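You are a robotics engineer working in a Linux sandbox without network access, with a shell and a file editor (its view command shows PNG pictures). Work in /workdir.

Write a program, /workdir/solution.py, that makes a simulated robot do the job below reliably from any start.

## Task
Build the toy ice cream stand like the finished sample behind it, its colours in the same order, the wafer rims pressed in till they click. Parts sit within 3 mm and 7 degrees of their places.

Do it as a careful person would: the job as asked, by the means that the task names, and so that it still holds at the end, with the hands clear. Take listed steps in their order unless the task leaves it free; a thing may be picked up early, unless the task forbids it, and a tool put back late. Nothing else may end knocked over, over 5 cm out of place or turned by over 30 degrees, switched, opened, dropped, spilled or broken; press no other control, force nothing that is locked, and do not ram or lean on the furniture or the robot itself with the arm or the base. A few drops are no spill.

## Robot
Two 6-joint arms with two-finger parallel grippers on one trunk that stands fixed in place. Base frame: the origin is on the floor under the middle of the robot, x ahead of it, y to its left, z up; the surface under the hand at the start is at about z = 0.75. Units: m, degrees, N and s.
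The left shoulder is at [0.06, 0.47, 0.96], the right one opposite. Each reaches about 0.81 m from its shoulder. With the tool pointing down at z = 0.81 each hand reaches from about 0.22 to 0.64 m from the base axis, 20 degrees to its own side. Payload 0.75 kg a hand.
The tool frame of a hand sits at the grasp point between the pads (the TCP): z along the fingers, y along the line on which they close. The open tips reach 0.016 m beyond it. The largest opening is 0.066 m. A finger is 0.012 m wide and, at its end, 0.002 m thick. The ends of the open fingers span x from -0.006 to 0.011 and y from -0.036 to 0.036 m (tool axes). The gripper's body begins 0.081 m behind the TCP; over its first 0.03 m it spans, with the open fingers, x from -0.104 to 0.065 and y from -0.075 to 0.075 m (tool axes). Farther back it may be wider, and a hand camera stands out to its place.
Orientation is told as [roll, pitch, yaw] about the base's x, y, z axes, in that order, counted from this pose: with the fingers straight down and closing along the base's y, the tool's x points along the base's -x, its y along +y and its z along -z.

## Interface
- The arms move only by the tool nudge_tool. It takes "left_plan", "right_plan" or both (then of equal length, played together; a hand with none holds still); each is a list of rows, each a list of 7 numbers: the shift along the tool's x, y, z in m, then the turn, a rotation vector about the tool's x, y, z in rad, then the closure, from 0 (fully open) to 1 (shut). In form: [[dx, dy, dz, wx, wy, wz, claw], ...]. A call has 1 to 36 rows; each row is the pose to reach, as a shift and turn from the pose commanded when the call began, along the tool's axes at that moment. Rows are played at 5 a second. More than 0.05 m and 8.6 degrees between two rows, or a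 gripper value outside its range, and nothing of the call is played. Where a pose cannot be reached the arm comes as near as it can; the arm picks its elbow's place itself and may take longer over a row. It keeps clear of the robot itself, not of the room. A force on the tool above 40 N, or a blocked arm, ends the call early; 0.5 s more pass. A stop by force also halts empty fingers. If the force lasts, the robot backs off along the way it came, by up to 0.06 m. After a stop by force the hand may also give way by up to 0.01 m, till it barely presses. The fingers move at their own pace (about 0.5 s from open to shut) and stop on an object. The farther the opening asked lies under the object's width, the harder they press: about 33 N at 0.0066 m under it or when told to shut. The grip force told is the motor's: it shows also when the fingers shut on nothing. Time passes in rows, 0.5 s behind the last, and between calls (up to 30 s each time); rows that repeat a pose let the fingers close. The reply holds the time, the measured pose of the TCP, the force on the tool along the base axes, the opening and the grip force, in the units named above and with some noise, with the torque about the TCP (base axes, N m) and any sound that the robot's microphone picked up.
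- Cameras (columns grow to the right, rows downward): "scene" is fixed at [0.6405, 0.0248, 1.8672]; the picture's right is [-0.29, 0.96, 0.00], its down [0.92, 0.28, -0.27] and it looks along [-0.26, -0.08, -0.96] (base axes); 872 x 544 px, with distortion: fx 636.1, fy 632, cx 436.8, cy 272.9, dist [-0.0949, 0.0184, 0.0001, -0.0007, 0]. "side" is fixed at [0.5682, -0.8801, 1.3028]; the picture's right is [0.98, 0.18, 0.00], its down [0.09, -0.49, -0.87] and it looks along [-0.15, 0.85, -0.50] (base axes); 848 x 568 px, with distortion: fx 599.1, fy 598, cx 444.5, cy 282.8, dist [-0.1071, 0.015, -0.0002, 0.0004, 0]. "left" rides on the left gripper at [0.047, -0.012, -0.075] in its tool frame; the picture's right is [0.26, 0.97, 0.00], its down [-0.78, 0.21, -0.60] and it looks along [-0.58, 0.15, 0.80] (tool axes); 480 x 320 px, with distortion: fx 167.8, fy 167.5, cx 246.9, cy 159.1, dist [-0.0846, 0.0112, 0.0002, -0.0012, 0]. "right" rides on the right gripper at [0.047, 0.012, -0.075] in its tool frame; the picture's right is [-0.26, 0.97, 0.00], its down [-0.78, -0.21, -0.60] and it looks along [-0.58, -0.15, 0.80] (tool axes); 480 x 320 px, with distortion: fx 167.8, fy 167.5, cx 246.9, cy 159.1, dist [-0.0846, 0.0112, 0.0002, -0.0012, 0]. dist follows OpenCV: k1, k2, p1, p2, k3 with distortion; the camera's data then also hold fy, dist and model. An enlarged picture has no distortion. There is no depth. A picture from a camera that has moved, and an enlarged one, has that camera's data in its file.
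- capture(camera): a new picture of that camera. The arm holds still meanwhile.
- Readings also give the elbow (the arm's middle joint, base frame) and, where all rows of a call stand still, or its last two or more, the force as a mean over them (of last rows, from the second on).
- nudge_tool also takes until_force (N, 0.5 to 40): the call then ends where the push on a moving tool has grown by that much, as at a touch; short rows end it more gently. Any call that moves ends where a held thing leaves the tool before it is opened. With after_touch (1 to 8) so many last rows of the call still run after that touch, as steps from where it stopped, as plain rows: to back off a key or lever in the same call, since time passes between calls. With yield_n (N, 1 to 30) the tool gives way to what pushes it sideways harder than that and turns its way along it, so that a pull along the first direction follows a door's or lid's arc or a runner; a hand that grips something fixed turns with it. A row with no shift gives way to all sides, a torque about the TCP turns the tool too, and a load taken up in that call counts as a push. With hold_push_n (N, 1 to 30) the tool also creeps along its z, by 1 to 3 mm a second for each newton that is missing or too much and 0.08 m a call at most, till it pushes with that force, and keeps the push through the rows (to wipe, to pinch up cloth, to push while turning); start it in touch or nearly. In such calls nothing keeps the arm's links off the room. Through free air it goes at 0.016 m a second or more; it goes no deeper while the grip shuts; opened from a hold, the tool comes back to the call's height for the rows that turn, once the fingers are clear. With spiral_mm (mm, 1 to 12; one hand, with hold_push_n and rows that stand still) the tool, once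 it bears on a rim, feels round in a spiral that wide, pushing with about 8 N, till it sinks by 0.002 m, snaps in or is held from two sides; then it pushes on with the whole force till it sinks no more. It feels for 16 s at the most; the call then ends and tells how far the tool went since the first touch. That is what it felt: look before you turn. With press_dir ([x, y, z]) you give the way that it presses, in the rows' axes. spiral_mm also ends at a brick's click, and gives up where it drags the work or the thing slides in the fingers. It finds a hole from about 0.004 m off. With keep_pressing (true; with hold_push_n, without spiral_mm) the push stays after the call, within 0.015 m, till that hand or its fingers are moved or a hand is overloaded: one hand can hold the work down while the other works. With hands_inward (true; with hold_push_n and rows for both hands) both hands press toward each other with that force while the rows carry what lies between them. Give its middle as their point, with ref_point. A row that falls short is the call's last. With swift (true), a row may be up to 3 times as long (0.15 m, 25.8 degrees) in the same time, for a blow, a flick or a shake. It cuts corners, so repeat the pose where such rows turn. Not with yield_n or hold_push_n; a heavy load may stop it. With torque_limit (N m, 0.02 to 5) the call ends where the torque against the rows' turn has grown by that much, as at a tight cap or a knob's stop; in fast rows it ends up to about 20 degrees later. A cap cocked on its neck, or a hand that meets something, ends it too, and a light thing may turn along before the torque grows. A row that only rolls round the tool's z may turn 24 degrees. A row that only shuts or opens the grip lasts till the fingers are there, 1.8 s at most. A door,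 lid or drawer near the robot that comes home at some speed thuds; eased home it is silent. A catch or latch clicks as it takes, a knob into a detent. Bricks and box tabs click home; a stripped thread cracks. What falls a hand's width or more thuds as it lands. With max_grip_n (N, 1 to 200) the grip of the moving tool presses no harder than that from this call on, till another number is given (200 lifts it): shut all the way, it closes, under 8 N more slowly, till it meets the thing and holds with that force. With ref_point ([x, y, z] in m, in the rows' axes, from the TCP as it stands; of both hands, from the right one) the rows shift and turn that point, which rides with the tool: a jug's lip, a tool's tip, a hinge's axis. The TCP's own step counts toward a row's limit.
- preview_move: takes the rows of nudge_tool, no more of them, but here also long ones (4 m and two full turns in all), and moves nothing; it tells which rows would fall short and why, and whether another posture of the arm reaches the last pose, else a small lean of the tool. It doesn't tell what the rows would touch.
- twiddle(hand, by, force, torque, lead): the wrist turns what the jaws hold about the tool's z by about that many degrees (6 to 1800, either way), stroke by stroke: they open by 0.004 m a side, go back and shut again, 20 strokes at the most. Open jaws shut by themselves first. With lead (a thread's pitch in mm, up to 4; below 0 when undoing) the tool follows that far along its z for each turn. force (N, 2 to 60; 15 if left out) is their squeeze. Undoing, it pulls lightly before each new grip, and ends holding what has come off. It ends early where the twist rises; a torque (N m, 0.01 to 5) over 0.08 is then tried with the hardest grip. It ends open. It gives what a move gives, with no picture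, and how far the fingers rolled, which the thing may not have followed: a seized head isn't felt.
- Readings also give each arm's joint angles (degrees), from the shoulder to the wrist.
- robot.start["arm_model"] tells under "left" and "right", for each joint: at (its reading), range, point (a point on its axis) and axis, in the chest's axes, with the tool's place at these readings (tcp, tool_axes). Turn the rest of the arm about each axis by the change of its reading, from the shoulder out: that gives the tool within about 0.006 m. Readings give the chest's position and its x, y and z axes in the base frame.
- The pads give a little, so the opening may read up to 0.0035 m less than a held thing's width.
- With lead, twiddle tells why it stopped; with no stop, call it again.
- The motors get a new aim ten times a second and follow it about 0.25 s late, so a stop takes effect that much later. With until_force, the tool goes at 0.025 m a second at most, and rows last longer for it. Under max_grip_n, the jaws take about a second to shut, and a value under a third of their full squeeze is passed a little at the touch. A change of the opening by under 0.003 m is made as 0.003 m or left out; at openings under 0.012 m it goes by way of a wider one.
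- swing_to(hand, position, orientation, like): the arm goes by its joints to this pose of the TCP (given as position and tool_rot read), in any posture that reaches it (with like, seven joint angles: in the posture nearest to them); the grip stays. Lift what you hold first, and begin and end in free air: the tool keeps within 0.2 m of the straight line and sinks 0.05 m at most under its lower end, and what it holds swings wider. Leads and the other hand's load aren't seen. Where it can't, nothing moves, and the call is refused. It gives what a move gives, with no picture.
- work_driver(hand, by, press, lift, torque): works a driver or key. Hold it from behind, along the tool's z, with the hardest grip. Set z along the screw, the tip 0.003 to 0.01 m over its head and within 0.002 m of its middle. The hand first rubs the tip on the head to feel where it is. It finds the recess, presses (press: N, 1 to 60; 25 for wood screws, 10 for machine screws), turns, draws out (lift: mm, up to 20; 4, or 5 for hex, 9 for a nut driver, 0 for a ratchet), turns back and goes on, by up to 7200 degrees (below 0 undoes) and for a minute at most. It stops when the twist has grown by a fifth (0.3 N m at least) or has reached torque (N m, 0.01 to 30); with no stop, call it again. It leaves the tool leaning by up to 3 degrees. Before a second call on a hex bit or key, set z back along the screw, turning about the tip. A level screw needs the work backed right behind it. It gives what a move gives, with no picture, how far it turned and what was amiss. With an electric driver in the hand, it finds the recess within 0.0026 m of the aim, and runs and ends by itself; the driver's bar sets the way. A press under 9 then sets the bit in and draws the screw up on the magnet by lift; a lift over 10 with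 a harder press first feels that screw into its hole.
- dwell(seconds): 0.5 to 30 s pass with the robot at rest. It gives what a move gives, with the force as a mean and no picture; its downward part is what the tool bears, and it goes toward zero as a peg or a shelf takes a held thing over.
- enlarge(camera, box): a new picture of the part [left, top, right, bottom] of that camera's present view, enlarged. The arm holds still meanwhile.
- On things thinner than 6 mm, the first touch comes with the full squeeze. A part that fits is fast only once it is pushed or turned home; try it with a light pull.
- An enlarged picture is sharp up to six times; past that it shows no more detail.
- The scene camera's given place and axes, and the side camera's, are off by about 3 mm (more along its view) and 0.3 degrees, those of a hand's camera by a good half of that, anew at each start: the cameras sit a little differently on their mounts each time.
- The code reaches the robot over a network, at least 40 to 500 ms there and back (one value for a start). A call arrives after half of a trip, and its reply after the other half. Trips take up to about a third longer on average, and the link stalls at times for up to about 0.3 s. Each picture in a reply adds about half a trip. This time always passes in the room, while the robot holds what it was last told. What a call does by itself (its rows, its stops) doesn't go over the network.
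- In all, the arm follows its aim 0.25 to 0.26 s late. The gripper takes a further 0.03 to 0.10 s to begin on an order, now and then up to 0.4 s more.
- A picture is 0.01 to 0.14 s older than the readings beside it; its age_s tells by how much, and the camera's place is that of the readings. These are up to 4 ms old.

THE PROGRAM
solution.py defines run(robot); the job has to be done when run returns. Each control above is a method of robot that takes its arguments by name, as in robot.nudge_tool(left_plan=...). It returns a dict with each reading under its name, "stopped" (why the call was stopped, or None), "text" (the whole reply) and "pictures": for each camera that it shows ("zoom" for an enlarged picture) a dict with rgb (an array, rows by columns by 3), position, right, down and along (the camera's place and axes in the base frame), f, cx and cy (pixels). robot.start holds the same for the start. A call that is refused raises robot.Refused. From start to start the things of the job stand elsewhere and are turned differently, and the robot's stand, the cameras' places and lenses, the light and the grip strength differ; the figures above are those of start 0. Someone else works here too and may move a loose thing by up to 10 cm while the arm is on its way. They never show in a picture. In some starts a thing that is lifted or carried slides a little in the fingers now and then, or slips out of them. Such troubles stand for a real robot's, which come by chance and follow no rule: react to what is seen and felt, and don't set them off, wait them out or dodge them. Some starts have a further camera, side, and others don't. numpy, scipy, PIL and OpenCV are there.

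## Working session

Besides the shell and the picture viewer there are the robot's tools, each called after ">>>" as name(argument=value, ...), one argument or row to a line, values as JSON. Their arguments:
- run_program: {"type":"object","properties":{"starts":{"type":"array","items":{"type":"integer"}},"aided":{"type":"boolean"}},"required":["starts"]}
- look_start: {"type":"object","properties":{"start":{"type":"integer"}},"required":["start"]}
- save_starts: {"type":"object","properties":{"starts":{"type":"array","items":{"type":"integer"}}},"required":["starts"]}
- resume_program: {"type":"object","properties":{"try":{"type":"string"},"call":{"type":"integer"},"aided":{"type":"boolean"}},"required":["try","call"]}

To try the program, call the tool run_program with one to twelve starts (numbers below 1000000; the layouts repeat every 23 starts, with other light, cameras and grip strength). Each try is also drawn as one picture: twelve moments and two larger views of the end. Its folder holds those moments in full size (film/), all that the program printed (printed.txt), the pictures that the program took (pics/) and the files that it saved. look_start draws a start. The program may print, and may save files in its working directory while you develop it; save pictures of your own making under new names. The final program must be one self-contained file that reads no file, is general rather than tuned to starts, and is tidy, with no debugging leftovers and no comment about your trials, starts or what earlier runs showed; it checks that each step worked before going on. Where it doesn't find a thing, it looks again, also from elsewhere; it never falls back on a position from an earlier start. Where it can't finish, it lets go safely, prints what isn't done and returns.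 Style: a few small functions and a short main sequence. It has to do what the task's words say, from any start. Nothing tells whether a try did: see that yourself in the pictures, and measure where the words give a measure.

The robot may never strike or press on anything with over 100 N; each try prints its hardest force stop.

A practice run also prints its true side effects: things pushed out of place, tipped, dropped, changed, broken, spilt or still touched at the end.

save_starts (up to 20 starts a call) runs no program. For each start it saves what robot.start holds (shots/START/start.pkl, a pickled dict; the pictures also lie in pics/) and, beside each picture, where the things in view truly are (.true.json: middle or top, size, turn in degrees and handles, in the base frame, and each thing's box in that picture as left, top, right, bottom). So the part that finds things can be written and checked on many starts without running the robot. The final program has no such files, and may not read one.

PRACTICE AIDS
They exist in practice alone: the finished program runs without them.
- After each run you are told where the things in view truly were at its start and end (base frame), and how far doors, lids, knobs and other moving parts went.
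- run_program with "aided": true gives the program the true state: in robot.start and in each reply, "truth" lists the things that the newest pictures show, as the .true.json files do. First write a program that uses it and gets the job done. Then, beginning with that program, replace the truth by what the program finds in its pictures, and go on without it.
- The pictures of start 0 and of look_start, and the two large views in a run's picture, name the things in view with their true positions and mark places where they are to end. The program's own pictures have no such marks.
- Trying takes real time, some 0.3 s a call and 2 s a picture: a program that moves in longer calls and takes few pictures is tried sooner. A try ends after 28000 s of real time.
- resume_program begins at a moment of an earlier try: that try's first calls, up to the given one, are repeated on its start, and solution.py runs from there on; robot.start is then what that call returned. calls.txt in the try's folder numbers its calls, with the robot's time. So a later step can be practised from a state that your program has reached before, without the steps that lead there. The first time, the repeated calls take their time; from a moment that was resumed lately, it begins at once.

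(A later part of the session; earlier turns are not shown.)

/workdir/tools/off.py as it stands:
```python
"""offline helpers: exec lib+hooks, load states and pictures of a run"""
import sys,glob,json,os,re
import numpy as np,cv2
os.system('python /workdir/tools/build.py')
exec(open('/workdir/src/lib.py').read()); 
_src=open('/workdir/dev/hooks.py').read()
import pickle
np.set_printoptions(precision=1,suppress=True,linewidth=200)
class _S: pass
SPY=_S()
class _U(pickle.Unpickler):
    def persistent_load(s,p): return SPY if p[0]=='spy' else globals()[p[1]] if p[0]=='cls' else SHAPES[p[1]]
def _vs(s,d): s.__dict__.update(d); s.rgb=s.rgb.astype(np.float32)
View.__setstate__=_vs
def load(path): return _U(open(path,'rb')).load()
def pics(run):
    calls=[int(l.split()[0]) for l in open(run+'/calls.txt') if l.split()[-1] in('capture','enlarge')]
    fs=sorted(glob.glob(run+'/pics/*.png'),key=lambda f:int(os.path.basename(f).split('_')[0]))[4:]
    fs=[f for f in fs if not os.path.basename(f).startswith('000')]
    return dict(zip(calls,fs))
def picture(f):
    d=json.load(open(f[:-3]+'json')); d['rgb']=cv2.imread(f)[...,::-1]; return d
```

```bash
cd /workdir && cat src/p8_job.py
```

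```text
# ---------------------------------------------------------------- picking and placing

ENTRY = {'pillar': 16 * MM, 'deck': 16 * MM, 'cone': 20 * MM, 'rim': 14 * MM, 'scoop': 18 * MM}
SOCKET_DEPTH, RIM_TOP, PRESS_GAP = 12 * MM, 17 * MM, 30


def refit(world, guide, views, near, riders=()):
    """Corrects the pose of things that stand together from these views, if the first of them shows them."""
    found, share, _ = tracked(guide, views, near, 2 * near, world.things(*guide))
    if share < .35:
        return False
    motion = found[0].T @ inv(guide[0].T)
    for thing in {*guide, *riders}:
        thing.T = motion @ thing.T
    return True


def refit_support(world, support, view):
    guide = [support] if support is not world.base else [t for t in world.stand if t.kind not in ('base', 'pillar')] or world.stand
    return refit(world, guide, [view], spread(1.5, .1, .02, 1), world.stand * (support is world.base))


def in_hand(world, arm):
    """Checks that the part is still held, and corrects its pose in the tool's frame.  Returns the view past it."""
    if not arm.holding:
        raise Failed(f'the {arm.load.kind} is not in the fingers')
    view, part = arm.look(world.things()), arm.load.at(arm.T @ arm.taken)
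    near, far = np.array([[1.5, .5, 1.5, 1, 2, 1], [6, .5, 6, 1, 12, 1]]) * np.repeat([MM, DEG], 3)
    (part,), share, slid = tracked([part], [view], near, far, world.things(), arm.T[:3, :3])
    if share < .3:
        raise Failed(f'the {part.kind} does not sit in the fingers as it should')
    arm.load.T = inv(arm.T) @ part.T
    if slid:
        arm.taken = arm.load.T
    view.blind |= cv2.dilate(view.paint(part.shape.solids, part.T), np.ones((5, 5)))
    return view


def pick(world, thing, arm, grip, T):
    """Takes the part with the tool at T, or as far from T as the part turns out to be from where it seemed."""
    G, views = inv(thing.T) @ T, [world.camera.zoom(world.view, thing.middle, thing.shape.radius + .03)]
    arm.grip(grip.opening * MM)
    world.travel(arm, arm.joints(T @ shift(z=-BACK_OFF)))
    for distance in (BACK_OFF, .024):
        arm.settle(thing.T @ G @ shift(z=-distance), 3 * MM)
        views.insert(0, arm.look(world.things()))
        if not refit(world, [thing], views, leeway(thing)):
            world.loose.remove(thing)
            raise Failed(f'the {thing.kind} is not where it was')
    if world.take_on(thing):
        return let_go(arm)
    arm.move(thing.T @ G @ shift(z=-3 * MM), .005)
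    arm.settle(thing.T @ G, 1.5 * MM, tries=5)
    arm.grip(0)
    if not -7 * MM < arm.gap - grip.width < 5 * MM:
        arm.grip(grip.opening * MM)
        raise Failed(f'the fingers did not get the {thing.kind}')
    world.loose.remove(thing)
    off = untwist(inv(arm.T) @ thing.T @ G) * [1, 0, 1, 0, 1, 0]
    arm.taken, arm.hold = twist(off) @ inv(G), grip
    arm.load = thing.at(arm.taken)
    arm.move(above(arm.T, LIFT[thing.kind]), .006)
    in_hand(world, arm)


def bring(world, arm, places):
    """Carries the held part to above the best of the places.  Returns that place, or None if it reaches none."""
    place = best_release(arm, places, world.room())
    if place:
        hover = above(place.T, LIFT[arm.load.kind]) @ inv(arm.load.T)
        world.travel(arm, arm.joints(hover))
        arm.settle(hover, 3 * MM)
    return place


def sight(world, arm, support):
    """Looks at the held part and at what it is to go on; from aside, if the part itself hides that."""
    hover, view = arm.T, in_hand(world, arm)
    if support is None or refit_support(world, support, view):
        return
    world.travel(arm, arm.joints(shift(-.07, 0, .02) @ hover))
    if not refit_support(world, support, in_hand(world, arm)):
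        raise Failed(f'the {support.kind} is not where it was')
    world.travel(arm, arm.joints(hover))


def lower(arm, T):
    """Sets the held part down at T, with a light push."""
    tool, foot = T @ inv(arm.load.T), arm.load.T[:3, 3]
    arm.line_up(above(tool, ENTRY[arm.load.kind]), foot)
    arm.slide(above(tool, -1 * MM), -1.5 * UP, foot)


def step_in(arm, T, attempt):
    """Works the held pillar into its socket: tilted, its low side first, along the line in which the arm is stiff."""
    def tool(side, ahead, up, tilt):
        edge = above(T, SOCKET_DEPTH + up * MM) @ side @ shift(y=(12 + ahead) * MM)
        return edge @ pose(rx(-tilt * DEG)) @ shift(y=-12 * MM) @ inv(side) @ inv(arm.load.T)

    outward, foot = unit((T[:3, 3] - arm.shoulder) * [1, 1, 0]), arm.load.T[:3, 3]
    sides = sorted(sides_of('pillar'), key=lambda side: -abs((T @ side)[:3, 1] @ outward + .05))
    sides = [side for side in sides if in_range(arm.joints(tool(side, -5, 8, 12)))][:2]
    if not sides:
        return lower(arm, T)
    side = sides[attempt % len(sides)]
    arm.line_up(tool(side, -5, 4, 12), foot)
    for ahead, up, tilt, push in ((-5, -2.5, 12, 1.5), (1.5, -3, 12, 1.5), (.5, -6, 4, 3)):
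        arm.slide(tool(side, ahead, up, tilt), -push * UP, foot)
    if arm.carried.T[2, 3] < T[2, 3] + SOCKET_DEPTH - 1 * MM:
        arm.slide(tool(side, 0, -13, 0), -3 * UP, foot)


def seat(world, arm, place):
    """Brings the held part into the place and checks that it sits there."""
    kind, support = arm.load.kind, place.support
    for attempt in range(4):
        turned = bring(world, arm, [place])
        if not turned:
            raise Failed(f'the {kind} cannot be put in its place the way it is held')
        before = arm.load.T
        sight(world, arm, support)
        if apart(before, arm.load.T)[1] > 8 * DEG:
            continue
        if support is world.base and kind == 'pillar':
            step_in(arm, turned.T, attempt)
        else:
            lower(arm, turned.T)
        view = in_hand(world, arm)
        if support:
            refit_support(world, support, view)
        if arm.carried.sits_at(turned.T, 7 * MM if support else .02, 6 * MM if support and kind != 'cone' else .012):
            return
        arm.slide(above(arm.T, 1 * MM))
        arm.move(above(arm.T, LIFT[kind]), .006)
    raise Failed(f'the {kind} does not go in')


def let_go(arm):
    """Opens the fingers and draws the hand back."""
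    if arm.strain.any():
        arm.slide(arm.T)
    if arm.load:
        arm.grip(arm.hold.opening * MM)
    arm.load = None
    way = arm.joints(between(arm.T, arm.T @ shift(z=-BACK_OFF), .008))
    arm.follow(way[in_range(way)])


def put(world, arm, place):
    """Sets the held part in the place, draws the hand back and looks where the part has come to rest."""
    seat(world, arm, place)
    thing = arm.carried
    let_go(arm)
    world.loose.append(thing)
    view = arm.look(world.things())
    world.park(arm)
    seen = refit(world, [thing], [view, world.camera.zoom(world.view, thing.middle, thing.shape.radius + .03)], spread(2, 2, 3, 3))
    if place.support is world.base:
        refit_support(world, world.base, view)
        if not (seen and world.take_on(thing)):
            raise Failed(f'the {thing.kind} does not sit in its place')


def press_home(world, slot):
    """Presses a rim into its cone with the fingertips till it clicks."""
    top, room, options = above(world.place('rim', slot).T, RIM_TOP), world.room(world.built['rim', slot]), []
    for arm, lean in itertools.product(world.arms, np.arange(-50, 51, 10) * DEG):
        tip = np.array([PAD_X - np.sign(lean) * 8 * MM, 0, TIP])
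        tools = top @ sides_of('scoop') @ pose(ry(lean) @ DOWN) @ shift(*-tip)
        cost, best = cheapest(arm, tools, 'rim', PRESS_GAP, room)
        options += [(cost + norm(arm.T[:3, 3] - top[:3, 3]) * 3, arm, inv(top) @ tools[best], tip)] if cost < np.inf else []
    if not options:
        raise Failed('no hand reaches the rim to press it')
    _, arm, G, tip = min(options, key=lambda option: option[0])
    for other in world.arms:
        if other is not arm:
            world.park(other)
    arm.grip(PRESS_GAP * MM)
    world.travel(arm, arm.joints(above(top, LIFT['rim']) @ G))
    if not refit_support(world, world.base, arm.look(world.things())):
        raise Failed('the stand is not where it was')
    T, heard = above(world.place('rim', slot).T, RIM_TOP) @ G, ''
    arm.line_up(above(T, 7 * MM), tip)
    for force in (3, 10, 15, 20, 25, 30, 0):
        if not heard or not force:
            arm.slide(T, -force * UP, tip)
            heard += ''.join(word for word in ('snap', 'click') if word in str(arm.reply.get('heard')))
    arm.move(above(T, LIFT['rim']), .006)
    world.presses[slot] += 1
    if not heard:
        raise Failed('the rim did not click')
    world.clicked.add(slot)


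def free_hand(world, arm):
    """After a mishap: sets down on the table what the hand still holds, and draws the hand back."""
    if arm.holding:
        arm.slide(above(arm.T, 1 * MM))
        thing = arm.carried
        for turns in (None, rz(np.arange(0, 360, 60) * DEG) @ thing.T[:3, :3]):
            place = bring(world, arm, world.free_spots(thing, turns))
            if place:
                lower(arm, place.T)
                break
    if arm.load or not world.parked(arm):
        let_go(arm)


# ---------------------------------------------------------------- the job

def lies_over(thing, other):
    """Whether the other would meet the thing if it were lifted."""
    lifted = above(other.T, np.array([.006, .02, .035]))
    return thing.middle[2] > other.middle[2] and Room([thing]).clearance(other.shape.solids, lifted).min() < -2 * MM


def walled_in(world, thing):
    """Whether the stand will be in the way when the part's turn comes."""
    stand = world.finished(before=thing.kind)
    if Room(stand).clearance(thing.shape.solids, above(thing.T, np.array([0, .02, .035]))).min() < 6 * MM:
        return True
    room = Room(world.sample + [world.base] + stand)
    return norm(thing.middle - world.base.middle) < .25 and easiest_pick(world.arms, thing, room) > 14


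def set_aside(world, thing, doubt):
    """The move that takes a part to a station from which it can go on well."""
    goals = [world.place(thing.kind, slot) for slot in world.slots_for(thing)]
    return route(world.arms, thing, goals, world.stations(thing), world.room(thing), doubt, direct=False)[1]


def build_on(world, parts, slots, doubt):
    """The hardest move of the best way to share these parts out among the slots."""
    routes = {}
    for thing in parts:
        for slot in set(slots) & set(world.slots_for(thing)):
            plan = functools.partial(route, world.arms, thing, [world.place(thing.kind, slot)], room=world.room(thing), doubt=doubt)
            routes[thing, slot] = plan([])
            if routes[thing, slot][0] > 2.5 * MOVE_COST:
                routes[thing, slot] = plan(world.stations(thing))
    costs = np.array([[min(routes.get((thing, slot), [np.inf])[0], 999) for slot in slots] for thing in parts])
    chosen = [routes[parts[i], slots[j]] for i, j in zip(*linear_sum_assignment(costs)) if costs[i, j] < 999]
    return max(chosen, key=lambda r: r[0], default=(0, None))[1]


def moves(world, doubt):
    """Moves that would get on with the job, or None where there is no way; the most pressing first."""
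    parts = [t for t in world.loose if t.kind in GRIPS]
    for kind, slots in world.open_places():
        due = [t for t in parts if t.kind == kind]
        for thing in parts:
            if thing not in due and (any(lies_over(thing, t) for t in due) or walled_in(world, thing)):
                yield set_aside(world, thing, doubt)
        free = [t for t in due if not any(lies_over(other, t) for other in parts)]
        if free:
            yield build_on(world, free, slots, doubt)
            for thing in parts:
                if thing not in due and any(Room([t]).clearance(thing.shape.solids, thing.T[None]) < FAR for t in free):
                    yield set_aside(world, thing, doubt)


def build(world):
    mishaps, stuck = 0, False
    for _ in range(50):
        try:
            for arm in world.arms:
                free_hand(world, arm)
            world.survey(look_around=stuck)
            if not world.open_places() or mishaps > 12:
                break
            if not world.to_press():
                move = next(filter(None, moves(world, mishaps)), None)
                if stuck and not move:
                    break
                stuck = not move
                if move:
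                    thing, arm, grip, T, place = move
                    pick(world, thing, arm, grip, T)
                    if arm.load:
                        put(world, arm, place)
            for slot in world.to_press():
                press_home(world, slot)
            for arm in world.arms:
                world.park(arm)
        except Failed as trouble:
            print('Trying again:', trouble)
            mishaps += 1


def run(robot):
    world = World(robot)
    world.begin()
    build(world)
    print('Not done:', world.open_places())
```

```bash
cd /workdir && cat src/p4_finding.py src/p5_calibration.py
```

```text
# ---------------------------------------------------------------- finding things

class Camera:
    """The overhead camera.  errors holds what its given pose is off by."""

    SPREAD = np.r_[.003, .003, .006, [.3 * DEG] * 3]

    def __init__(self, robot):
        self.robot, self.errors, self.table = robot, np.zeros(6), None
        self.mount = View(robot.start['pictures']['scene']).T

    def camera_at(self, _, errors):
        return self.mount @ twist(errors)

    def view(self, picture):
        view = View(picture, self)
        view.T = self.camera_at(None, self.errors)
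        return view

    def look(self, things):
        return self.view(self.robot.capture(camera='scene')['pictures']['scene']).lit(things)

    def zoom(self, whole, point, radius):
        """An enlarged view of what lies this near to the point, or of as much of it as shows."""
        size = whole.size
        half = np.clip(radius * whole.scale(point) / size[1], 1 / 12, .45) * size
        middle = np.clip(whole.project(point), half, size - half)
        box = np.round(np.r_[middle - half, middle + half]).astype(int).tolist()
        return self.view(self.robot.enlarge(camera='scene', box=box)['pictures']['zoom'])


def resting(kind, R, spot, floor=TABLE):
    """The pose of a part that is turned by R, with its middle over the spot, on the floor."""
    shape = SHAPES[kind]
    return pose(R, np.r_[spot[:2] - (R @ shape.middle)[:2], floor - (shape.corners @ R[2]).min()])


# How a thing may lie: its tilt, its turns about its own axis, the step and end of its headings, how likely it is.
FLATS = ('base', 'deck', 'rack', 'board', 'plinth')
LYING = {
    **dict.fromkeys(FLATS, [(0, [0], 3, 180, 1)]),
    'pillar': [(0, [0], 10, 60, 1), (90, [0], 10, 360, .95)],
    'cone': [(71.7, [0], 10, 360, 1), (180, [0], 10, 60, .95), (0, [0], 10, 60, .85),
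             (50, [0, 30], 20, 360, .95), (90, [0, 30], 20, 360, .9)],
    'rim': [(0, [0], 6, 60, 1), (180, [0], 6, 60, .85), (90, [0], 15, 360, .85)],
    'scoop': [(0, [0], 5, 33, 1), (38, [0, 11, 22], 15, 360, .85), (116, [0, 11, 22], 15, 360, .75)],
}


def open_to_view(view, known):
    """The mask of the pixels that show the work table and no known thing."""
    top = box(140, 800, -700, 720, 750, 751)
    mask = view.paint([top, box(620, 800, -300, 400, 750, 960)], np.eye(4)) & (1 - view.blind)
    for thing in known:
        if thing.kind not in FLATS:
            mask &= 1 - view.paint(thing.shape.solids, thing.T)
    return mask


def unexplained(view, colour, known):
    """How much each pixel shows of this colour, apart from the known things that have it too."""
    key = colour, *(thing.T.tobytes() for thing in known)
    if key in view.memory:
        return view.memory[key]
    mask = open_to_view(view, known)
    for thing in known:
        if set(kindred(thing.colour)) & set(kindred(colour)) or thing.kind == 'plinth':
            mask &= 1 - cv2.dilate(view.paint(thing.shape.solids, thing.T), np.ones((5, 5)))
    return view.memory.setdefault(key, view.share(*kindred(colour)) * mask)


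def slide(view, guesses, known, cells=36):
    """Slides each guess (a list of things) to where its colours fit the view best; best guess first."""
    first = guesses[0]
    middle = np.mean([t.middle for t in first], 0)
    radius = max(norm(t.middle - middle) + t.shape.radius for t in first)
    factor = min(1, cells / radius / view.scale(middle))
    canvas = view.around(view.project(middle), factor, [int(2.6 * cells) | 1] * 2)
    against = view.share(*BACKGROUND) * (1 - view.blind)
    evidence = {c: cv2.resize(unexplained(view, c, known) - against, None, fx=factor, fy=factor, interpolation=cv2.INTER_AREA)
                for c in {t.colour for t in first}}
    found = []
    for things in guesses:
        covered, score = canvas.blind.copy(), 0
        for thing in sorted(things, key=lambda t: -t.middle[2]):
            mask = canvas.paint(thing.shape.solids, thing.T) & (1 - covered)
            covered |= mask
            score = score + cv2.filter2D(evidence[thing.colour], -1, mask.astype(np.float32), borderType=cv2.BORDER_CONSTANT)
        _, best, _, pixel = cv2.minMaxLoc(score)
        to = view.ground((np.array(pixel) + .5) / factor - .5, middle[2])[0]
        found.append((best, [t.at(shift(*(to - middle)) @ t.T) for t in things]))
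    return [things for _, things in sorted(found, key=lambda f: -f[0])]


def spread(sideways, upward, tilt, heading):
    """How far a pose may be off, in mm and degrees."""
    return np.array([sideways * MM, sideways * MM, upward * MM, tilt * DEG, tilt * DEG, heading * DEG])


def fitted(things, views, how_far, others, reaches=(8, 6, 4, 3, 2, 1.5), axes=np.eye(3)):
    """The things laid on their edges in the views, and the share of their border that was found."""
    motion, share = align(things, views, pose(axes, things[0].middle), how_far, others, reaches)
    return [t.at(motion @ t.T) for t in things], share


def tracked(things, views, near, far, others, axes=np.eye(3)):
    """The things fitted near where they were, unless the first view shows them much better farther off.
    Also returned: the share of their border that this view shows in place, and whether they are far off."""
    found, _ = fitted(things, views, near, others, (4, 3, 2, 1.5), axes)
    hits, total = border_found(found, views[0], others)
    if hits < .8 * total:
        jump = rough_align(things, views[0], pose(axes, things[0].middle), far, others)
        again, _ = fitted([t.at(jump @ t.T) for t in things], views, (near + far) / 2, others, (4, 3, 2, 1.5), axes)
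        more, of = border_found(again, views[0], others)
        if more > 1.25 * hits + 3:
            return again, more / of, True
    return found, hits / total, False


def overlap(thing, view, known):
    """How well the thing covers the patch of its colour, from 0 to 1."""
    own, mask = unexplained(view, thing.colour, known), view.paint(thing.shape.solids, thing.T)
    for hole in thing.shape.holes * (thing.kind == 'deck'):
        cv2.fillConvexPoly(mask, np.round(view.project(apply(thing.T, hole))).astype(np.int32), 0)
    near = cv2.dilate(mask, np.ones((int(.016 * view.scale(thing.middle)) | 1,) * 2))
    return (own * mask).sum() / ((own * near).sum() + (view.share(*BACKGROUND) * (1 - view.blind) * mask).sum() + 1)


def grounded(thing, eye, known):
    """The thing, moved along the line of sight till it lies on the table, on a known flat thing or in a holder."""
    def at_level(z):
        return thing.at(pose(p=(thing.middle - eye) * (z - lowest) / (thing.middle - eye)[2]) @ thing.T)

    lowest = apply(thing.T, thing.shape.corners)[:, 2].min()
    for floor in sorted(known, key=lambda t: -t.middle[2]):
        for seat in seats(floor, thing.kind):
            if at_level(seat[2, 3]).sits_at(seat, 9 * MM, 3 * MM):
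                return at_level(seat[2, 3])
        top = apply(floor.T, floor.shape.corners)[:, 2].max()
        under = np.r_[at_level(top).middle[:2], top - 2 * MM]
        if floor.kind in FLATS and thing.kind not in FLATS and floor.shape.distance(apply(inv(floor.T), under)) < 0:
            return at_level(top)
    return at_level(TABLE)


def identify(view, kinds, colour, spot, known, more_views):
    """The thing of one of these kinds that fits best near the spot, and how well it does."""
    trials = []
    for kind in kinds:
        for tilt, rolls, step, end, odds in LYING[kind]:
            guesses = [[Thing(kind, resting(kind, rz(heading * DEG) @ rx(tilt * DEG) @ rz(roll * DEG), spot), colour)]
                       for roll in rolls for heading in range(0, end, step)]
            how_far = spread(6, 10, 12, 10) if kind == 'cone' else spread(4, 1.5, 2 if tilt else .05, 10)
            for guess in slide(view, guesses, known)[:3 if kind in ('cone', 'scoop') else 1]:
                (thing,), share = fitted(guess, [view], how_far, known)
                trials.append((odds * share * overlap(thing, view, known), thing, how_far))
    trials.sort(key=lambda trial: -trial[0])
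    score, best = trials[0][:2]
    if more_views and best.kind == 'cone':
        again = [fitted([thing], [view, *more_views], how_far, known, (5, 4, 3, 2, 1.5)) for _, thing, how_far in trials[:8]]
        best = max(again, key=lambda trial: trial[1])[0][0]
    return best if best.kind == 'cone' else grounded(best, view.eye, known), score


def search(view, kinds, colour, known, more_views=()):
    """One more thing of this colour in the view, or None."""
    radius = SHAPES[kinds[0]].radius
    patches = unexplained(view, colour, known).copy()
    for _ in range(4):
        blur = max(1, .45 * radius * view.scale(view.ground(view.centre, TABLE)[0]))
        _, strength, _, pixel = cv2.minMaxLoc(cv2.GaussianBlur(patches, (0, 0), blur))
        if strength < .06:
            break
        spot = view.ground(np.array(pixel, float), TABLE + .02)[0]
        thing, score = identify(view.camera.zoom(view, spot, radius * 1.25 + .03), kinds, colour, spot, known, more_views)
        if score > .3:
            return thing
        cv2.circle(patches, pixel, int(2 * blur), 0, -1)
    return None


def find_body(view, things, known, swing):
    """Finds things that stand together, turned by up to swing degrees from how they are given."""
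    for headings in (np.linspace(-swing, swing, swing // 5 + 1), range(-8, 9, 2)):
        turns = twist(np.outer(headings, spread(0, 0, 0, 1)), things[0].middle)
        things = slide(view, [[t.at(motion @ t.T) for t in things] for motion in turns], known)[0]
    things, _ = fitted(things, [view], spread(8, .1, .01, 3), known, (4, 3, 2))
    middle = np.mean([t.middle for t in things], 0)
    return fitted(things, [view.camera.zoom(view, middle, .2)], spread(3, .1, .01, 1), known, (4, 3, 2, 1.5))


# ---------------------------------------------------------------- calibration

PARK = np.array([30, -28, 116, 0, 92, 0]) * DEG
LOOKOUTS = np.array([(-21, -5, 122, 0, 63, 0), (-10, 6, 116, -42, 53, -150), (-55, 34, 72, 20, 43, -120),
                     (-64, 4, 117, 35, 61, -60), (-32, 26, 80, 0, 93, -22), (-39, 25, 86, -6, 35, 0),
                     (-60, 28, 76, 0, 77, 90), (-27, 4, 121, 16, 20, 129)]) * DEG


def first_errors(arm, views, things):
    """The arm's errors roughly, from where each of its pictures seems to have been taken."""
    seen = []
    for view in views:
        view.T = arm.camera_at(view.q, arm.errors)
        sure = sum(share > .6 for _, _, share in seen) >= 3
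        frame, how_far = pose(p=apply(view.T, -.03 * UP)), spread(4, 4, 1, 1) if sure else spread(10, 10, 3.5, 3.5)
        motion, share = align(things, [view], frame, how_far, start=rough_align(things, view, frame, how_far))
        seen.append((view.q, inv(motion) @ view.T, share))

        def misses(errors):
            off = [untwist(inv(T) @ arm.camera_at(q, errors)) * share ** 2 for q, T, share in seen]
            return np.r_[(off / spread(2, 2, .4, .4)).ravel(), errors / arm.SPREAD]

        arm.errors = least_squares(misses, arm.errors, x_scale=arm.SPREAD, loss='soft_l1').x


def leeway(thing):
    """How far a thing may be from where the overhead camera saw it."""
    flat = tilt_of(thing.T) < 3 * DEG and thing.T[2, 3] < TABLE + 3 * MM
    return spread(4, .1, .02, 5) if flat else spread(4, 4, 5, 5)


def adjust(cameras, views, bodies, reaches=(3, 2, 1.5, 1.5)):
    """Fits the errors of all cameras and the poses of all bodies (lists of things) to the views at once."""
    spreads = [camera.SPREAD for camera in cameras] + [leeway(body[0]) for body in bodies]
    columns = np.split(np.arange(sum(map(len, spreads))), np.cumsum(list(map(len, spreads)))[:-1])
    x = np.concatenate([camera.errors for camera in cameras] + [np.zeros(6)] * len(bodies))
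    things = sum(bodies, [])
    for reach in reaches:
        rows = []
        for view in views:
            camera = view.camera
            view.T = camera.camera_at(view.q, camera.errors)
            jolts = view.T @ inv([camera.camera_at(view.q, camera.errors + d) for d in np.eye(len(camera.SPREAD)) * TINY])
            for body, own in zip(bodies, columns[len(cameras):]):
                motions = np.concatenate([jolts, twist(np.eye(6) * TINY, body[0].middle)])
                part = np.vstack([edge_rows(thing, view, things, reach, motions) for thing in body])
                rows.append(np.zeros((len(part), len(x) + 4)))
                rows[-1][:, np.r_[columns[cameras.index(camera)], own, -4:0]] = part
        step, _ = best_step(np.vstack(rows), reach, np.concatenate(spreads), x)
        x += step
        for camera, own in zip(cameras, columns):
            camera.errors = x[own]
        for body, own in zip(bodies, columns[len(cameras):]):
            motion = twist(step[own], body[0].middle)
            for thing in body:
                thing.T = motion @ thing.T
    for view in views:
        view.T = view.camera.camera_at(view.q, view.camera.errors)
```

```bash
cd /workdir && cat src/p2_pictures.py; cat tools/t_plan.py; cat dev/hooks.py
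```

```text
# ---------------------------------------------------------------- pictures

# log(red/green), log(blue/green) and log brightness against the table's; spread of the brightness below and above
PALETTE = {
    'table': (0, 0, 0, .6, .15), 'shade': (-.03, .1, -1.2, .7, .5), 'mat': (-.24, .03, -.1, .5, .3),
    'white': (-.05, .1, .25, .12, .3), 'teal': (-.8, .17, -.5, .6, .4), 'red': (.95, -.03, -.85, .6, .4),
    'brown': (.42, -.15, -1.1, 1., .25), 'tan': (.15, -.27, -.18, .3, .25), 'wood': (.2, -.19, -.55, .6, .17),
    'pink': (.46, .3, -.15, .6, .3), 'green': (-.45, -.24, -.25, .45, .3), 'purple': (.24, .73, -.45, .6, .4),
    'toy': (-.66, -.52, -.8, .6, .3), 'yellow': (.08, -1.1, -.5, .6, .4),
    'pale red': (.45, .07, -.5, .3, .2), 'pale brown': (.24, 0, -.9, .5, .25),
}
BACKGROUND = ('table', 'shade', 'mat')


def kindred(colour):
    return {'tan': ('tan', 'wood'), 'wood': ('tan', 'wood'), 'red': ('red', 'pale red'), 'brown': ('brown', 'pale brown'),
            'any': FLAVOURS}.get(colour, (colour,))


def colour_shares(rgb, table):
    """For each pixel, how likely it is to be of each colour of the palette."""
    rel = np.log(rgb + 3) - np.log(table + 3).astype(np.float32)
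    u, v, bright = rel[..., 0] - rel[..., 1], rel[..., 2] - rel[..., 1], rel.mean(-1)
    grain = .035 + 1.2 / (rgb.mean(-1) + 8)
    odds = {}
    for name, (cu, cv, level, below, above) in PALETTE.items():
        size = float(np.hypot(cu, cv))
        a, b = (cu / size, cv / size) if size else (1, 0)
        along, across = grain + .2 * size, grain + .07 * size
        far = (((u - cu) * a + (v - cv) * b) / along) ** 2 + (((v - cv) * a - (u - cu) * b) / across) ** 2
        far += ((bright - level) / np.where(bright < level, np.float32(below), np.float32(above))) ** 2
        odds[name] = (1 + far / 8) ** -5.5 / (along * across * (below + above))
    total = sum(odds.values())
    return {name: share / total for name, share in odds.items()}


class View:
    """A picture.  T is its camera's pose, q the joint angles of a hand camera's arm, blind what the fingers hide."""

    def __init__(self, picture, camera=None):
        self.rgb = picture['rgb'].astype(np.float32)
        self.size = np.array(self.rgb.shape[1::-1])
        U, _, Vt = np.linalg.svd(np.c_[picture['right'], picture['down'], picture['along']])
        self.T = pose(U @ Vt, picture['position'])
        self.focal = np.array([picture['f'], picture.get('fy', picture['f'])])
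        self.centre = np.array([picture['cx'], picture['cy']])
        self.dist = np.array(picture.get('dist', np.zeros(5)), float)
        self.camera, self.q = camera, None
        self.table, self.blind, self.memory = camera and camera.table, np.zeros(self.rgb.shape[:2], np.uint8), {}

    @property
    def eye(self):
        return self.T[:3, 3]

    def project(self, points):
        Q = (points - self.eye) @ self.T[:3, :3]
        depth = np.maximum(Q[..., 2], 1e-3)
        x, y = np.clip(Q[..., 0] / depth, -3, 3), np.clip(Q[..., 1] / depth, -3, 3)
        r = x * x + y * y
        k1, k2, p1, p2, _ = self.dist
        k = 1 + k1 * r + k2 * r * r
        bent = np.stack([x * k + 2 * p1 * x * y + p2 * (r + 2 * x * x), y * k + p1 * (r + 2 * y * y) + 2 * p2 * x * y], -1)
        return bent * self.focal + self.centre

    def ground(self, pixels, z):
        """The points at height z that these pixels show."""
        flat = (np.reshape(pixels, (-1, 1, 2)) - self.centre) / self.focal
        flat = cv2.undistortPoints(flat, np.eye(3), self.dist)[:, 0]
        rays = np.c_[flat, np.ones(len(flat))] @ self.T[:3, :3].T
        return self.eye + rays * ((z - self.eye[2]) / rays[:, 2])[:, None]

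    def shows(self, pixels, margin=3):
        inside = ((pixels > margin) & (pixels < self.size - 1 - margin)).all(-1)
        return inside & (self.lookup(self.blind, pixels) == 0)

    def lookup(self, image, pixels):
        index = np.clip(np.round(pixels), 0, self.size - 1).astype(int)
        return image[index[..., 1], index[..., 0]]

    def scale(self, point):
        """Pixels to the metre at this point."""
        return self.focal[0] / norm(point - self.eye)

    def share(self, *colours):
        """How likely each pixel is to be of one of these colours."""
        if 'shares' not in self.memory:
            self.memory['shares'] = colour_shares(cv2.GaussianBlur(self.rgb, (0, 0), .7), self.table)
        if colours not in self.memory:
            self.memory[colours] = sum(self.memory['shares'][colour] for colour in colours)
        return self.memory[colours]

    def around(self, pixel, factor, size):
        """A smaller view, scaled by factor, with this pixel in its middle."""
        part = copy.copy(self)
        part.size = np.array(size)
        offset = part.size // 2 - pixel * factor
        part.focal, part.centre = self.focal * factor, self.centre * factor + offset
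        part.blind = np.zeros(part.size[::-1], np.uint8)
        return part

    def lit(self, things):
        """Takes the colour of the bare table top as the measure of all colours, if enough of it shows."""
        grid = np.stack(np.meshgrid(np.arange(.26, .7, .012), np.arange(-.42, .42, .012), [TABLE]), -1).reshape(-1, 3)
        pixels = self.project(grid)
        colours = self.lookup(self.rgb, pixels[self.shows(pixels) & ~hidden(grid, self.eye, things, .01)])
        if len(colours) < 150:
            colours = self.rgb[self.blind == 0] if self.table is None else np.array([self.table])
        self.table = self.camera.table = np.median(colours[colours[:, 1] >= np.percentile(colours[:, 1], 35)], 0)
        return self

    def paint(self, solids, T, mask=None):
        """The mask of what these solids cover."""
        mask = np.zeros_like(self.blind) if mask is None else mask
        for solid in solids:
            points = apply(T, np.linspace(solid.edges[:, 0], solid.edges[:, 1], 4).reshape(-1, 3))
            points = points[(points - self.eye) @ self.T[:3, 2] > .005]
            if len(points):
                cv2.fillConvexPoly(mask, cv2.convexHull(np.round(self.project(points) * 4).astype(np.int32)), 1, shift=2)
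        return mask


def hidden(points, eye, things, grow=0.0):
    """Which of the points lie behind one of the things."""
    out = np.zeros(len(points), bool)
    for thing in things:
        back = inv(thing.T)
        P = apply(back, points)
        rays = apply(back, eye) - P
        length, rays = norm(rays), unit(rays)
        for solid in thing.shape.solids:
            nearest = P + rays * np.clip(((solid.middle - P) * rays).sum(1), 0, length)[:, None]
            i = np.flatnonzero(norm(nearest - solid.middle) < solid.radius + grow)
            if len(i):
                slope = rays[i] @ solid.normals.T
                t = (solid.offsets + grow - P[i] @ solid.normals.T) / np.where(np.abs(slope) < 1e-9, 1e-9, slope)
                out[i] |= np.where(slope < 0, t, 0).max(1) < np.minimum(np.where(slope >= 0, t, 9).min(1), length[i])
    return out


class Outline:
    """The edge points of a thing that a view should show: each with its pixel, its outward normal
    in the picture, and whether it borders on the background (else it is a crease)."""

    def __init__(self, thing, view, others=()):
        shape, R = thing.shape, thing.T[:3, :3]
        facing = (unit(apply(inv(thing.T), view.eye) - shape.points)[:, None] * shape.faces).sum(2)
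        turning = facing.prod(1) < 0
        i = np.flatnonzero(turning | (shape.sharp & (facing.min(1) > .2)) | (thing.kind == 'base'))
        i = i[view.shows(view.project(apply(thing.T, shape.points[i])))]
        points = apply(thing.T, shape.points[i])
        seen = ~hidden(points, view.eye, [thing], -.2 * MM) & ~hidden(points, view.eye, others, .7 * MM)
        i, self.points = i[seen], points[seen]
        self.pixels = view.project(self.points)
        along = view.project(self.points + shape.along[i] @ R.T * 1e-4) - self.pixels
        self.length = np.clip(norm(along) / 1e-4 / view.scale(self.points), 0, 1)
        outward = view.project(self.points + shape.faces[i].sum(1) @ R.T * 1e-4) - self.pixels
        normals = unit(along)[:, ::-1] * [1, -1]
        self.normals = normals * np.where((outward * normals).sum(1) < 0, -1, 1)[:, None]
        beyond = self.points + unit(self.points - view.eye) * .15
        before_itself = hidden(beyond + unit(shape.faces[i].sum(1) @ R.T) * 2 * MM, view.eye, [thing])
        self.border = turning[i] & ~before_itself
        self.colours = kindred(thing.colour) + kindred('brown') * (thing.colour == 'red')
        if thing.kind == 'base':
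            self.border[:] = True

    def measure(self, view, reach):
        """How far along each normal the edge truly lies, and how clearly it shows (0 to 1)."""
        steps = np.arange(-reach - 2.5, reach + 2.6, .5)
        sideways = self.normals[:, ::-1] * [1, -1]
        lines = (self.pixels[:, None] + steps[:, None] * self.normals[:, None]).astype(np.float32)

        def read(image, side=0):
            return cv2.remap(image, lines + side * sideways[:, None].astype(np.float32), None, cv2.INTER_LINEAR,
                             borderMode=cv2.BORDER_REPLICATE)

        profile = sum(read(view.rgb, side) for side in (-1, 0, 1)) / 3
        slope = norm(profile[:, 5:-2] - profile[:, 2:-5])
        own = read(view.share(*self.colours))
        inner, outer = np.maximum(own[:, :-7], own[:, 1:-6]), np.minimum(own[:, 7:], own[:, 6:-1])
        fitting = np.where(self.border[:, None], inner * (1 - .85 * outer), .5 * np.maximum(inner, outer) * (reach < 4))
        places = (steps[3:-4] + steps[4:-3]) / 2
        left, mid, right = slope[:, :-2], slope[:, 1:-1], slope[:, 2:]
        clear = (mid >= np.maximum(left, right)) * (fitting[:, 1:-1] * mid ** 2 / (mid ** 2 + 12 ** 2))
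        best = (clear * np.exp(-.5 * (places[1:-1] / (reach + 1)) ** 2) * mid ** .3).argmax(1)
        left, mid, right, clear = (a[np.arange(len(a)), best] for a in (left, mid, right, clear))
        return places[1:-1][best] + .25 * (left - right) / np.minimum(left - 2 * mid + right, -1e-6) * (clear > 0), clear


def edge_rows(thing, view, others, reach, motions):
    """One row for each edge point: how far the motions (each of size TINY) shift it in the picture, how far
    it is off, its weight, and whether it is on the border and shows clearly."""
    line = Outline(thing, view, [t for t in others if t is not thing])
    if not len(line.points):
        return np.zeros((0, len(motions) + 4))
    slopes = ((view.project(apply(motions, line.points)) - line.pixels) * line.normals).sum(2).T / TINY
    offsets, clear = line.measure(view, reach)
    density = np.clip(view.scale(line.points) * line.length * MM, .05, 1)
    return np.c_[slopes, offsets, clear * density, line.border, clear > .15]


def best_step(rows, reach, spread, so_far):
    """The step that fits most of the rows, and which of them it fits."""
    J, offsets, weights = rows[:, :-4], rows[:, -4], rows[:, -3]
    x, prior = np.zeros(len(spread)), np.diag(1 / np.square(spread))
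    for width in (reach, reach * .6, reach * .4, reach * .4):
        w = weights / (1 + ((offsets - J @ x) / width) ** 2) ** 2 / (.5 + .15 * reach) ** 2
        x = np.linalg.solve(J.T @ (J * w[:, None]) + prior, J.T @ (w * offsets) - prior @ so_far)
    return x, (np.abs(offsets - J @ x) < 1.2) & (rows[:, -1] > 0)


def align(things, views, frame, spread, others=(), reaches=(6, 4, 3, 2, 1.5), start=np.eye(4)):
    """The motion that lays the things' edges on those in the views; spread says how far it is expected to go,
    along and about the frame's axes.  Also returned: the share of their border that was found in place."""
    motion, jolts = start, frame @ twist(np.eye(6) * TINY) @ inv(frame)
    for reach in reaches:
        moved = [t.at(motion @ t.T) for t in things]
        rows = np.vstack([edge_rows(thing, view, moved + list(others), reach, jolts) for view in views for thing in moved])
        x, found = best_step(rows, reach, spread, untwist(inv(frame) @ motion @ frame))
        motion = frame @ twist(x) @ inv(frame) @ motion
    return motion, (found * rows[:, -2]).sum() / max(rows[:, -2].sum(), 15)


def border_found(things, view, others):
    """How many points of the things' border the view shows in place, and how many it should."""
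    rows = np.vstack([edge_rows(thing, view, things + list(others), 1.5, np.eye(4)[None]) for thing in things])
    return ((np.abs(rows[:, -4]) < 1.2) * rows[:, -2] * rows[:, -1]).sum(), max(rows[:, -2].sum(), 15)


def rough_align(things, view, frame, spread, others=(), rounds=4, tries=600):
    """A first guess for align where the things may be far off: the motion, among many drawn from
    the spread, that puts their colours inside their outlines and other colours outside."""
    rng = np.random.default_rng(0)
    best, width = np.zeros(6), np.array(spread, float)
    for _ in range(rounds):
        moved = [t.at(frame @ twist(best) @ inv(frame) @ t.T) for t in things]
        draws = best + np.vstack([np.zeros(6), rng.normal(size=(tries, 6)) * width])
        motions = frame @ twist(draws) @ inv(frame @ twist(best))
        score = -.3 * np.square(draws / spread).sum(1)
        for thing in moved:
            line = Outline(thing, view, [t for t in moved if t is not thing] + list(others))
            i = np.flatnonzero(line.border)
            i = i[::len(i) // 50 + 1]
            if len(i):
                blur = np.clip(norm(width[:3]) * view.scale(thing.middle) * .15 + norm(width[3:]) * 12, 1, 5)
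                own = cv2.GaussianBlur(view.share(*line.colours), (0, 0), blur)
                pixels, step = view.project(apply(motions, line.points[i])), line.normals[i] * (1 + blur)
                gain = view.lookup(own, pixels - step) - view.lookup(own, pixels + step)
                score += (gain * view.shows(pixels)).sum(1)
        elite = draws[np.argsort(-score)[:12]]
        best, width = elite[0], np.maximum(elite.std(0) * .6, width * .4)
    return frame @ twist(best) @ inv(frame)
exec(open('/workdir/tools/off.py').read())
import time
class R0:
    start=pickle.load(open('/workdir/shots/0/start.pkl','rb'))
def make(n):
    sample,base,loose,errors,flavours,clutter=pickle.load(open(f'/workdir/v/begin{n}.pkl','rb'))
    w=World(R0); w.sample=[Thing(*k) for k in sample]; w.base=Thing(*base); w.loose=[Thing(*k) for k in loose]; w.flavours=flavours; w.clutter=clutter
    for a,e in zip(w.arms,errors): a.errors=e; a.q=PARK*a.mirror(a.side)
    return w
def lean_of(G): return np.arctan2(-G[:2,2]@(rz(np.pi/2)@G[:3,1])[:2],-G[2,2])/DEG
def one(n):
    t0=time.time(); w=make(n%23); out=[]; worst=0
    if n>=23:
        rng=np.random.default_rng(n)
        for t in [w.loose[i] for i in rng.choice(len(w.loose),3,replace=False)]:
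            if t.kind in GRIPS and not any(lies_over(t,o) or lies_over(o,t) for o in w.things(t)):
                for _ in range(30):
                    a=rng.uniform(0,7); T=shift(*(rng.uniform(.05,.1)*np.array([np.cos(a),np.sin(a),0])))@t.T
                    if w.room(t).clearance(t.shape.solids,T[None])>.01 and .26<T[0,3]<.68: t.T=T; break
    for i in range(30):
        if not w.open_places(): break
        m=next(filter(None,moves(w,0)),None)
        if not m: out.append('STUCK %s %s'%(w.open_places(),[(t.middle*1000).round() for t in w.loose if t.kind==w.open_places()[0][0]])); break
        thing,arm,grip,T,place=m; room=w.room(thing)
        c1=cheapest(arm,T[None],thing.kind,grip.opening,room)[0]
        arm.load,arm.hold=thing.at(inv(grip.G)),grip; p=best_release(arm,[place],room); arm.load=None
        c2=cheapest(arm,(p.T@grip.G)[None],thing.kind,grip.opening,room)[0]
        thing.T=p.T; built=place.support is w.base and w.take_on(thing)
        s=thing.kind[:2]+arm.name[0].upper()+('' if built else '>'+(place.support.kind[:2] if place.support else 't'))
        if grip.cost>=4 or max(c1,c2)>7: s+='(w%.0f %.0f/%.0f)'%(grip.width*1000,c1,c2)
        out.append(s)
    return f'{n}: {len(out)} {time.time()-t0:.0f}s '+' '.join(out)
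if __name__=='__main__':
    from multiprocessing import Pool
    for x in Pool(2).imap(one,[int(a) for a in sys.argv[1:]] or range(23)): print(x,flush=True)


# ======== development hooks
import pickle,time,traceback,sys,io,glob
np.set_printoptions(precision=1,suppress=True,linewidth=200)
KINDS={'stand base':'base','cone deck':'deck','stand pillar':'pillar','wafer cone':'cone','wafer rim':'rim','ice cream scoop':'scoop'}
class Spy:
    def __init__(s,r): s.what=''; s.hand=None; s.r=r; s.start=r.start; s.Refused=r.Refused; s.n=0; s.truth=[]; s.verbose=False; s.clock=0
    def __getattr__(s,name):
        if name in('k','dz'): raise AttributeError(name)
        def f(**k):
            s.n+=1; s.last=out=getattr(s.r,name)(**k); s.truth=out.get('truth') or s.truth; s.clock=out.get('clock',s.clock)
            if name in('nudge_tool','dwell'):
                t=[l for l in out['text'].split('\n') if l.strip() and 'allow a turn' not in l and not l.startswith(('left_','right_','clock','chest'))]
                extra={a:b for a,b in k.items() if not a.endswith('_plan')}
                txt=' | '.join(t)
                if out['stopped'] or txt or s.verbose: print(f'      #{s.n}',extra,out['stopped'],txt[:400])
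            return out
        return f
def _draw(view,things,name):
    im=(255*(np.clip(view.rgb[...,::-1],0,255)/255)**.8).astype(np.uint8); k=2 if view.size[0]<600 else 1
    im=cv2.resize(im,None,fx=k,fy=k,interpolation=cv2.INTER_CUBIC)
    for t in things:
        l=Outline(t,view,[o for o in things if o is not t])
        for p,r in zip((l.pixels+.5)*k-.5,l.border): cv2.circle(im,tuple(int(x) for x in np.round(p*16)),12,(0,255,255) if r else (255,255,0),-1,cv2.LINE_AA,4)
    cv2.putText(im,name,(5,22),0,.8,(0,0,255),2)
    cv2.imwrite(f'd{SPY.n:04d}_{name}.jpg',im)
class _P(pickle.Pickler):
    def persistent_id(s,o):
        if o is SPY: return ('spy',)
        if isinstance(o,type) and globals().get(o.__name__) is o: return ('cls',o.__name__)
        if isinstance(o,Shape): return ('shape',[k for k in SHAPES if SHAPES[k] is o][0])
class _U(pickle.Unpickler):
    def persistent_load(s,p): return SPY if p[0]=='spy' else globals()[p[1]] if p[0]=='cls' else SHAPES[p[1]]
View.__getstate__=lambda s:{**s.__dict__,'memory':{},'rgb':s.rgb.astype(np.uint8)}
def _vs(s,d): s.__dict__.update(d); s.rgb=s.rgb.astype(np.float32)
View.__setstate__=_vs
def save_state(tag,*a):
    with open(f'{tag}{SPY.n:04d}.pkl','wb') as f: _P(f).dump((SPY.world,*a))
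def load_state(path):
    out=_U(open(path,'rb')).load(); SPY.world=out[0]; SPY.n=int(path[-8:-4]); return out
@(lambda g:setattr(World,'__init__',(lambda f:lambda s,r:(f(s,r),setattr(SPY,'world',s))[0])(World.__init__)))
def _(): pass
def _d(A,B,p=None):
    x=untwist(B@inv(A),A[:3,3] if p is None else p); return f'{x[:3]*1000}{x[3:]/DEG}'
def _wrap(name,owner=None):
    def deco(g):
        f=getattr(owner,name) if owner else globals()[name]
        h=lambda *a,**k: g(f,*a,**k)
        if owner: setattr(owner,name,h)
        else: globals()[name]=h
    return deco
ALLK={**KINDS,'wooden cone stand':'rack','peg board':'board'}
def _frame(world):
    A,B=[],[]
    for t in world.loose+[world.base]:
        c=[x['centre'] for x in SPY.truth if ALLK.get(x['name'])==t.kind and norm(t.middle-x['centre'])<.012]
        if c and t.kind!='cone': A.append(t.middle); B.append(c[0])
    if len(A)>=6 or not hasattr(SPY,'k'):
        A,B=np.array(A),np.array(B); SPY.k=np.polyfit(B[:,:2]@[1,1j],A[:,:2]@[1,1j],1); SPY.dz=np.median(A[:,2]-B[:,2])
def _true(thing):
    c=[x for x in SPY.truth if ALLK.get(x['name'])==thing.kind]
    if not c or not hasattr(SPY,'k'): return None
    x=min(c,key=lambda x:norm(thing.middle-x['centre'])); z=np.polyval(SPY.k,x['centre'][0]+1j*x['centre'][1])
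    return np.array([z.real,z.imag,x['centre'][2]+SPY.dz]),x.get('tilt',0),x['yaw']+np.angle(SPY.k[0])/DEG
def _err(thing,true=None):
    true=true or _true(thing)
    if not true: return ''
    e=(thing.middle-true[0])*1000; n=LIKE_SIDES.get(thing.kind,2); yaw=(np.arctan2(thing.T[1,0],thing.T[0,0])/DEG-true[2]+180/n)%(360/n)-180/n
    dt=tilt_of(thing.T)/DEG-true[1]
    return f'ERR{e} {dt:.1f} '+('%.1f'%yaw if true[1]<15 and thing.kind!='scoop' else '-')+(' !!' if norm(e)>2.5 or abs(dt)>3.5 else '')
@_wrap('tracked')
def _(f,things,views,near,far,others,axes=np.eye(3)):
    out=f(things,views,near,far,others,axes); SPY.tracked=out
    with open(f'case{SPY.n:04d}_{things[0].kind}.pkl','wb') as g: _P(g).dump((things,views,near,far,others,axes,_true(out[0][0]),getattr(SPY,'what','')))
    _draw(views[0],out[0]+(list(others) if SPY.what=='refit' else []),SPY.what+'_'+things[0].kind)
    return out
@_wrap('refit')
def _(f,world,body,views,how_far,*a):
    T=body[0].T; SPY.what='refit'; ok=f(world,body,views,how_far,*a)
    print(f'   #{SPY.n} refit',body[0].kind,_d(T,body[0].T),'share %.2f'%SPY.tracked[1],'FAR'*SPY.tracked[2],'' if ok else 'BAD',_err(body[0]))
    return ok
@_wrap('in_hand')
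def _(f,world,arm):
    T=arm.load.T; SPY.what='hand'
    try: return f(world,arm)
    finally:
        if arm.holding: print(f'   #{SPY.n} in_hand gap %.1f/%.1f'%(arm.gap*1000,arm.hold.width*1000),_d(T,arm.load.T,np.array([0,0,.008])),'share %.2f'%SPY.tracked[1],'FAR'*SPY.tracked[2],_err(arm.carried))
@_wrap('begin',World)
def _(f,world):
    SPY.hand=[]; f(world); _frame(world)
    print('begin errors:',*[t.kind+_err(t) for t in world.loose+[world.base] if '!!' in _err(t)])
    v=world.view; W,H=v.size; tiles=[]
    if TILES:
        px=v.project(np.array([(x,y,z) for x in np.arange(.18,.8,.02) for y in np.arange(-.5,.62,.02) for z in (.75,.8)]+[(.72,y,.94) for y in (-.15,0,.15)]))
        px=px[v.shows(px)]; w=int(.43*v.scale(np.array([.45,0,.75]))); h=int(w*H/W); lo,hi=px.min(0),px.max(0)
        for x in np.linspace(max(0,lo[0]-4),min(W,hi[0]+4)-w,int(np.ceil((hi[0]-lo[0])/(w-12)))).astype(int):
            for y in np.linspace(max(0,lo[1]-4),min(H,hi[1]+4)-h,int(np.ceil((hi[1]-lo[1])/(h-12)))).astype(int):
                if ((px>(x,y))&(px<(x+w,y+h))).all(1).sum()>4: tiles.append(SPY.enlarge(camera='scene',box=[int(x),int(y),int(x+w),int(y+h)])['pictures']['zoom'])
        r=SPY.capture(camera='scene')
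        pickle.dump(dict(start=SPY.start,tiles=tiles,hand=SPY.hand,scene=r['pictures']['scene'],truth=r.get('truth')),open('data.pkl','wb'))
    SPY.hand=None
TILES=False
@_wrap('look',Arm)
def _(f,arm,things):
    v=f(arm,things)
    if getattr(SPY,'hand',None) is not None: SPY.hand.append((arm.name,arm.q,arm.gap,SPY.last['pictures'][arm.name]))
    return v
@_wrap('pick')
def _(f,world,thing,arm,grip,T):
    G=grip.G; lean=np.arctan2(-G[:2,2]@(rz(np.pi/2)@G[:3,1])[:2],-G[2,2])/DEG
    save_state('pick',thing,arm,grip,T)
    print(f'#{SPY.n} t={SPY.clock:.0f} cpu={time.process_time():.0f} PICK',thing.kind,thing.colour,thing.middle*1000,'tilt %.0f'%(tilt_of(thing.T)/DEG),arm.name,'w %.1f lean %.0f tool %.0f'%(grip.width*1000,lean,np.arccos(-T[2,2])/DEG),'q',arm.joints(T)/DEG)
    return f(world,thing,arm,grip,T)
@_wrap('put')
def _(f,world,arm,place):
    save_state('put',arm,place)
    print(f'#{SPY.n} PUT',place.support and place.support.kind,place.T[:3,3]*1000)
    return f(world,arm,place)
def _low(f,arm,*a):
    SPY.T=a[0]; print(f'   #{SPY.n} lower q',arm.q/DEG,'tool %.0f'%(np.arccos(-arm.T[2,2])/DEG))
    SPY.log=True
    try: return f(arm,*a)
    finally: SPY.log=None
for _n in('lower','step_in'): _wrap(_n)(_low)
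@_wrap('press_home')
def _(f,world,slot):
    save_state('press',slot); print(f'#{SPY.n} PRESS',slot); SPY.log='press'; SPY.T=world.place('rim',slot).T
    try: return f(world,slot)
    finally: SPY.log=None
@_wrap('sits_at',Thing)
def _(f,thing,T,*a):
    r=f(thing,T,*a)
    if apart(T,thing.T)[0]<.04: print('   sits_at',r,_d(T,thing.T,thing.middle))
    return r
@_wrap('play',Arm)
def _(f,arm,aims):
    try: return f(arm,aims)
    finally:
        if SPY.log=='press': print(f'      #{SPY.n} tip',(apply(arm.T,np.array([PAD_X,0,TIP]))-SPY.T[:3,3])*1000,'tool %.0f'%(np.arccos(-arm.T[2,2])/DEG),'F',np.array(arm.reply[arm.name+'_contact_force']))
        elif SPY.log: print(f'      #{SPY.n} at',_d(SPY.T,arm.carried.T),'F',np.array(arm.reply[arm.name+'_contact_force']))
@_wrap('survey',World)
def _(f,world,*a,**k):
    if not any(t.load for t in world.arms): save_state('survey')
    before=world.things(); f(world,*a,**k); _draw(world.view,world.things(),'survey')
    print(f'   #{SPY.n} survey new:',[(t.kind,(t.middle*1000).round().tolist(),round(tilt_of(t.T)/DEG)) for t in world.things() if t not in before],'missing',world.missing())
    print('      shares',*['%s%d:%.2f'%(k[:2],i,fitted([t],[world.view],spread(.5,.1,.01,1),world.things(t),(1.5,))[1]) for (k,i),t in world.built.items()])
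    b=[t for t in SPY.truth if t['name']=='stand base']
    if b:
        _frame(world); B=pose(rz(b[0]['yaw']*DEG),[*b[0]['centre'][:2],TABLE]); out=[]
        for t in SPY.truth:
            p=apply(inv(B),np.array(t['centre']))*1000
            if t['name'] in KINDS and abs(p[0])<130 and abs(p[1])<40 and t is not b[0]: out.append('%s(%.0f,%.0f,%.0f;%d,%d)'%(KINDS[t['name']][:2],*p,(t['yaw']-b[0]['yaw']+30)%60-30,t.get('tilt',0)))
        print('      TRUE base',b[0]['centre'],b[0]['yaw'],*out)
_run=run
def run(robot):
    global SPY
    SPY=Spy(robot); SPY.log=None; t0=time.process_time(); real,buf=sys.stdout,io.StringIO(); sys.stdout=buf
    try: globals().get('experiment',_run)(SPY)
    except Exception: print(traceback.format_exc()[-900:])
    finally: sys.stdout=real; open('log.txt','w').write(buf.getvalue())
    print(*[l[:150] for l in buf.getvalue().split('\n') if l.startswith(('Trying','Not done','  File','Trace')) or 'Error' in l][-8:],sep='\n')
    print('END calls',SPY.n,'clock',SPY.clock,'cpu %.0f'%(time.process_time()-t0))
```

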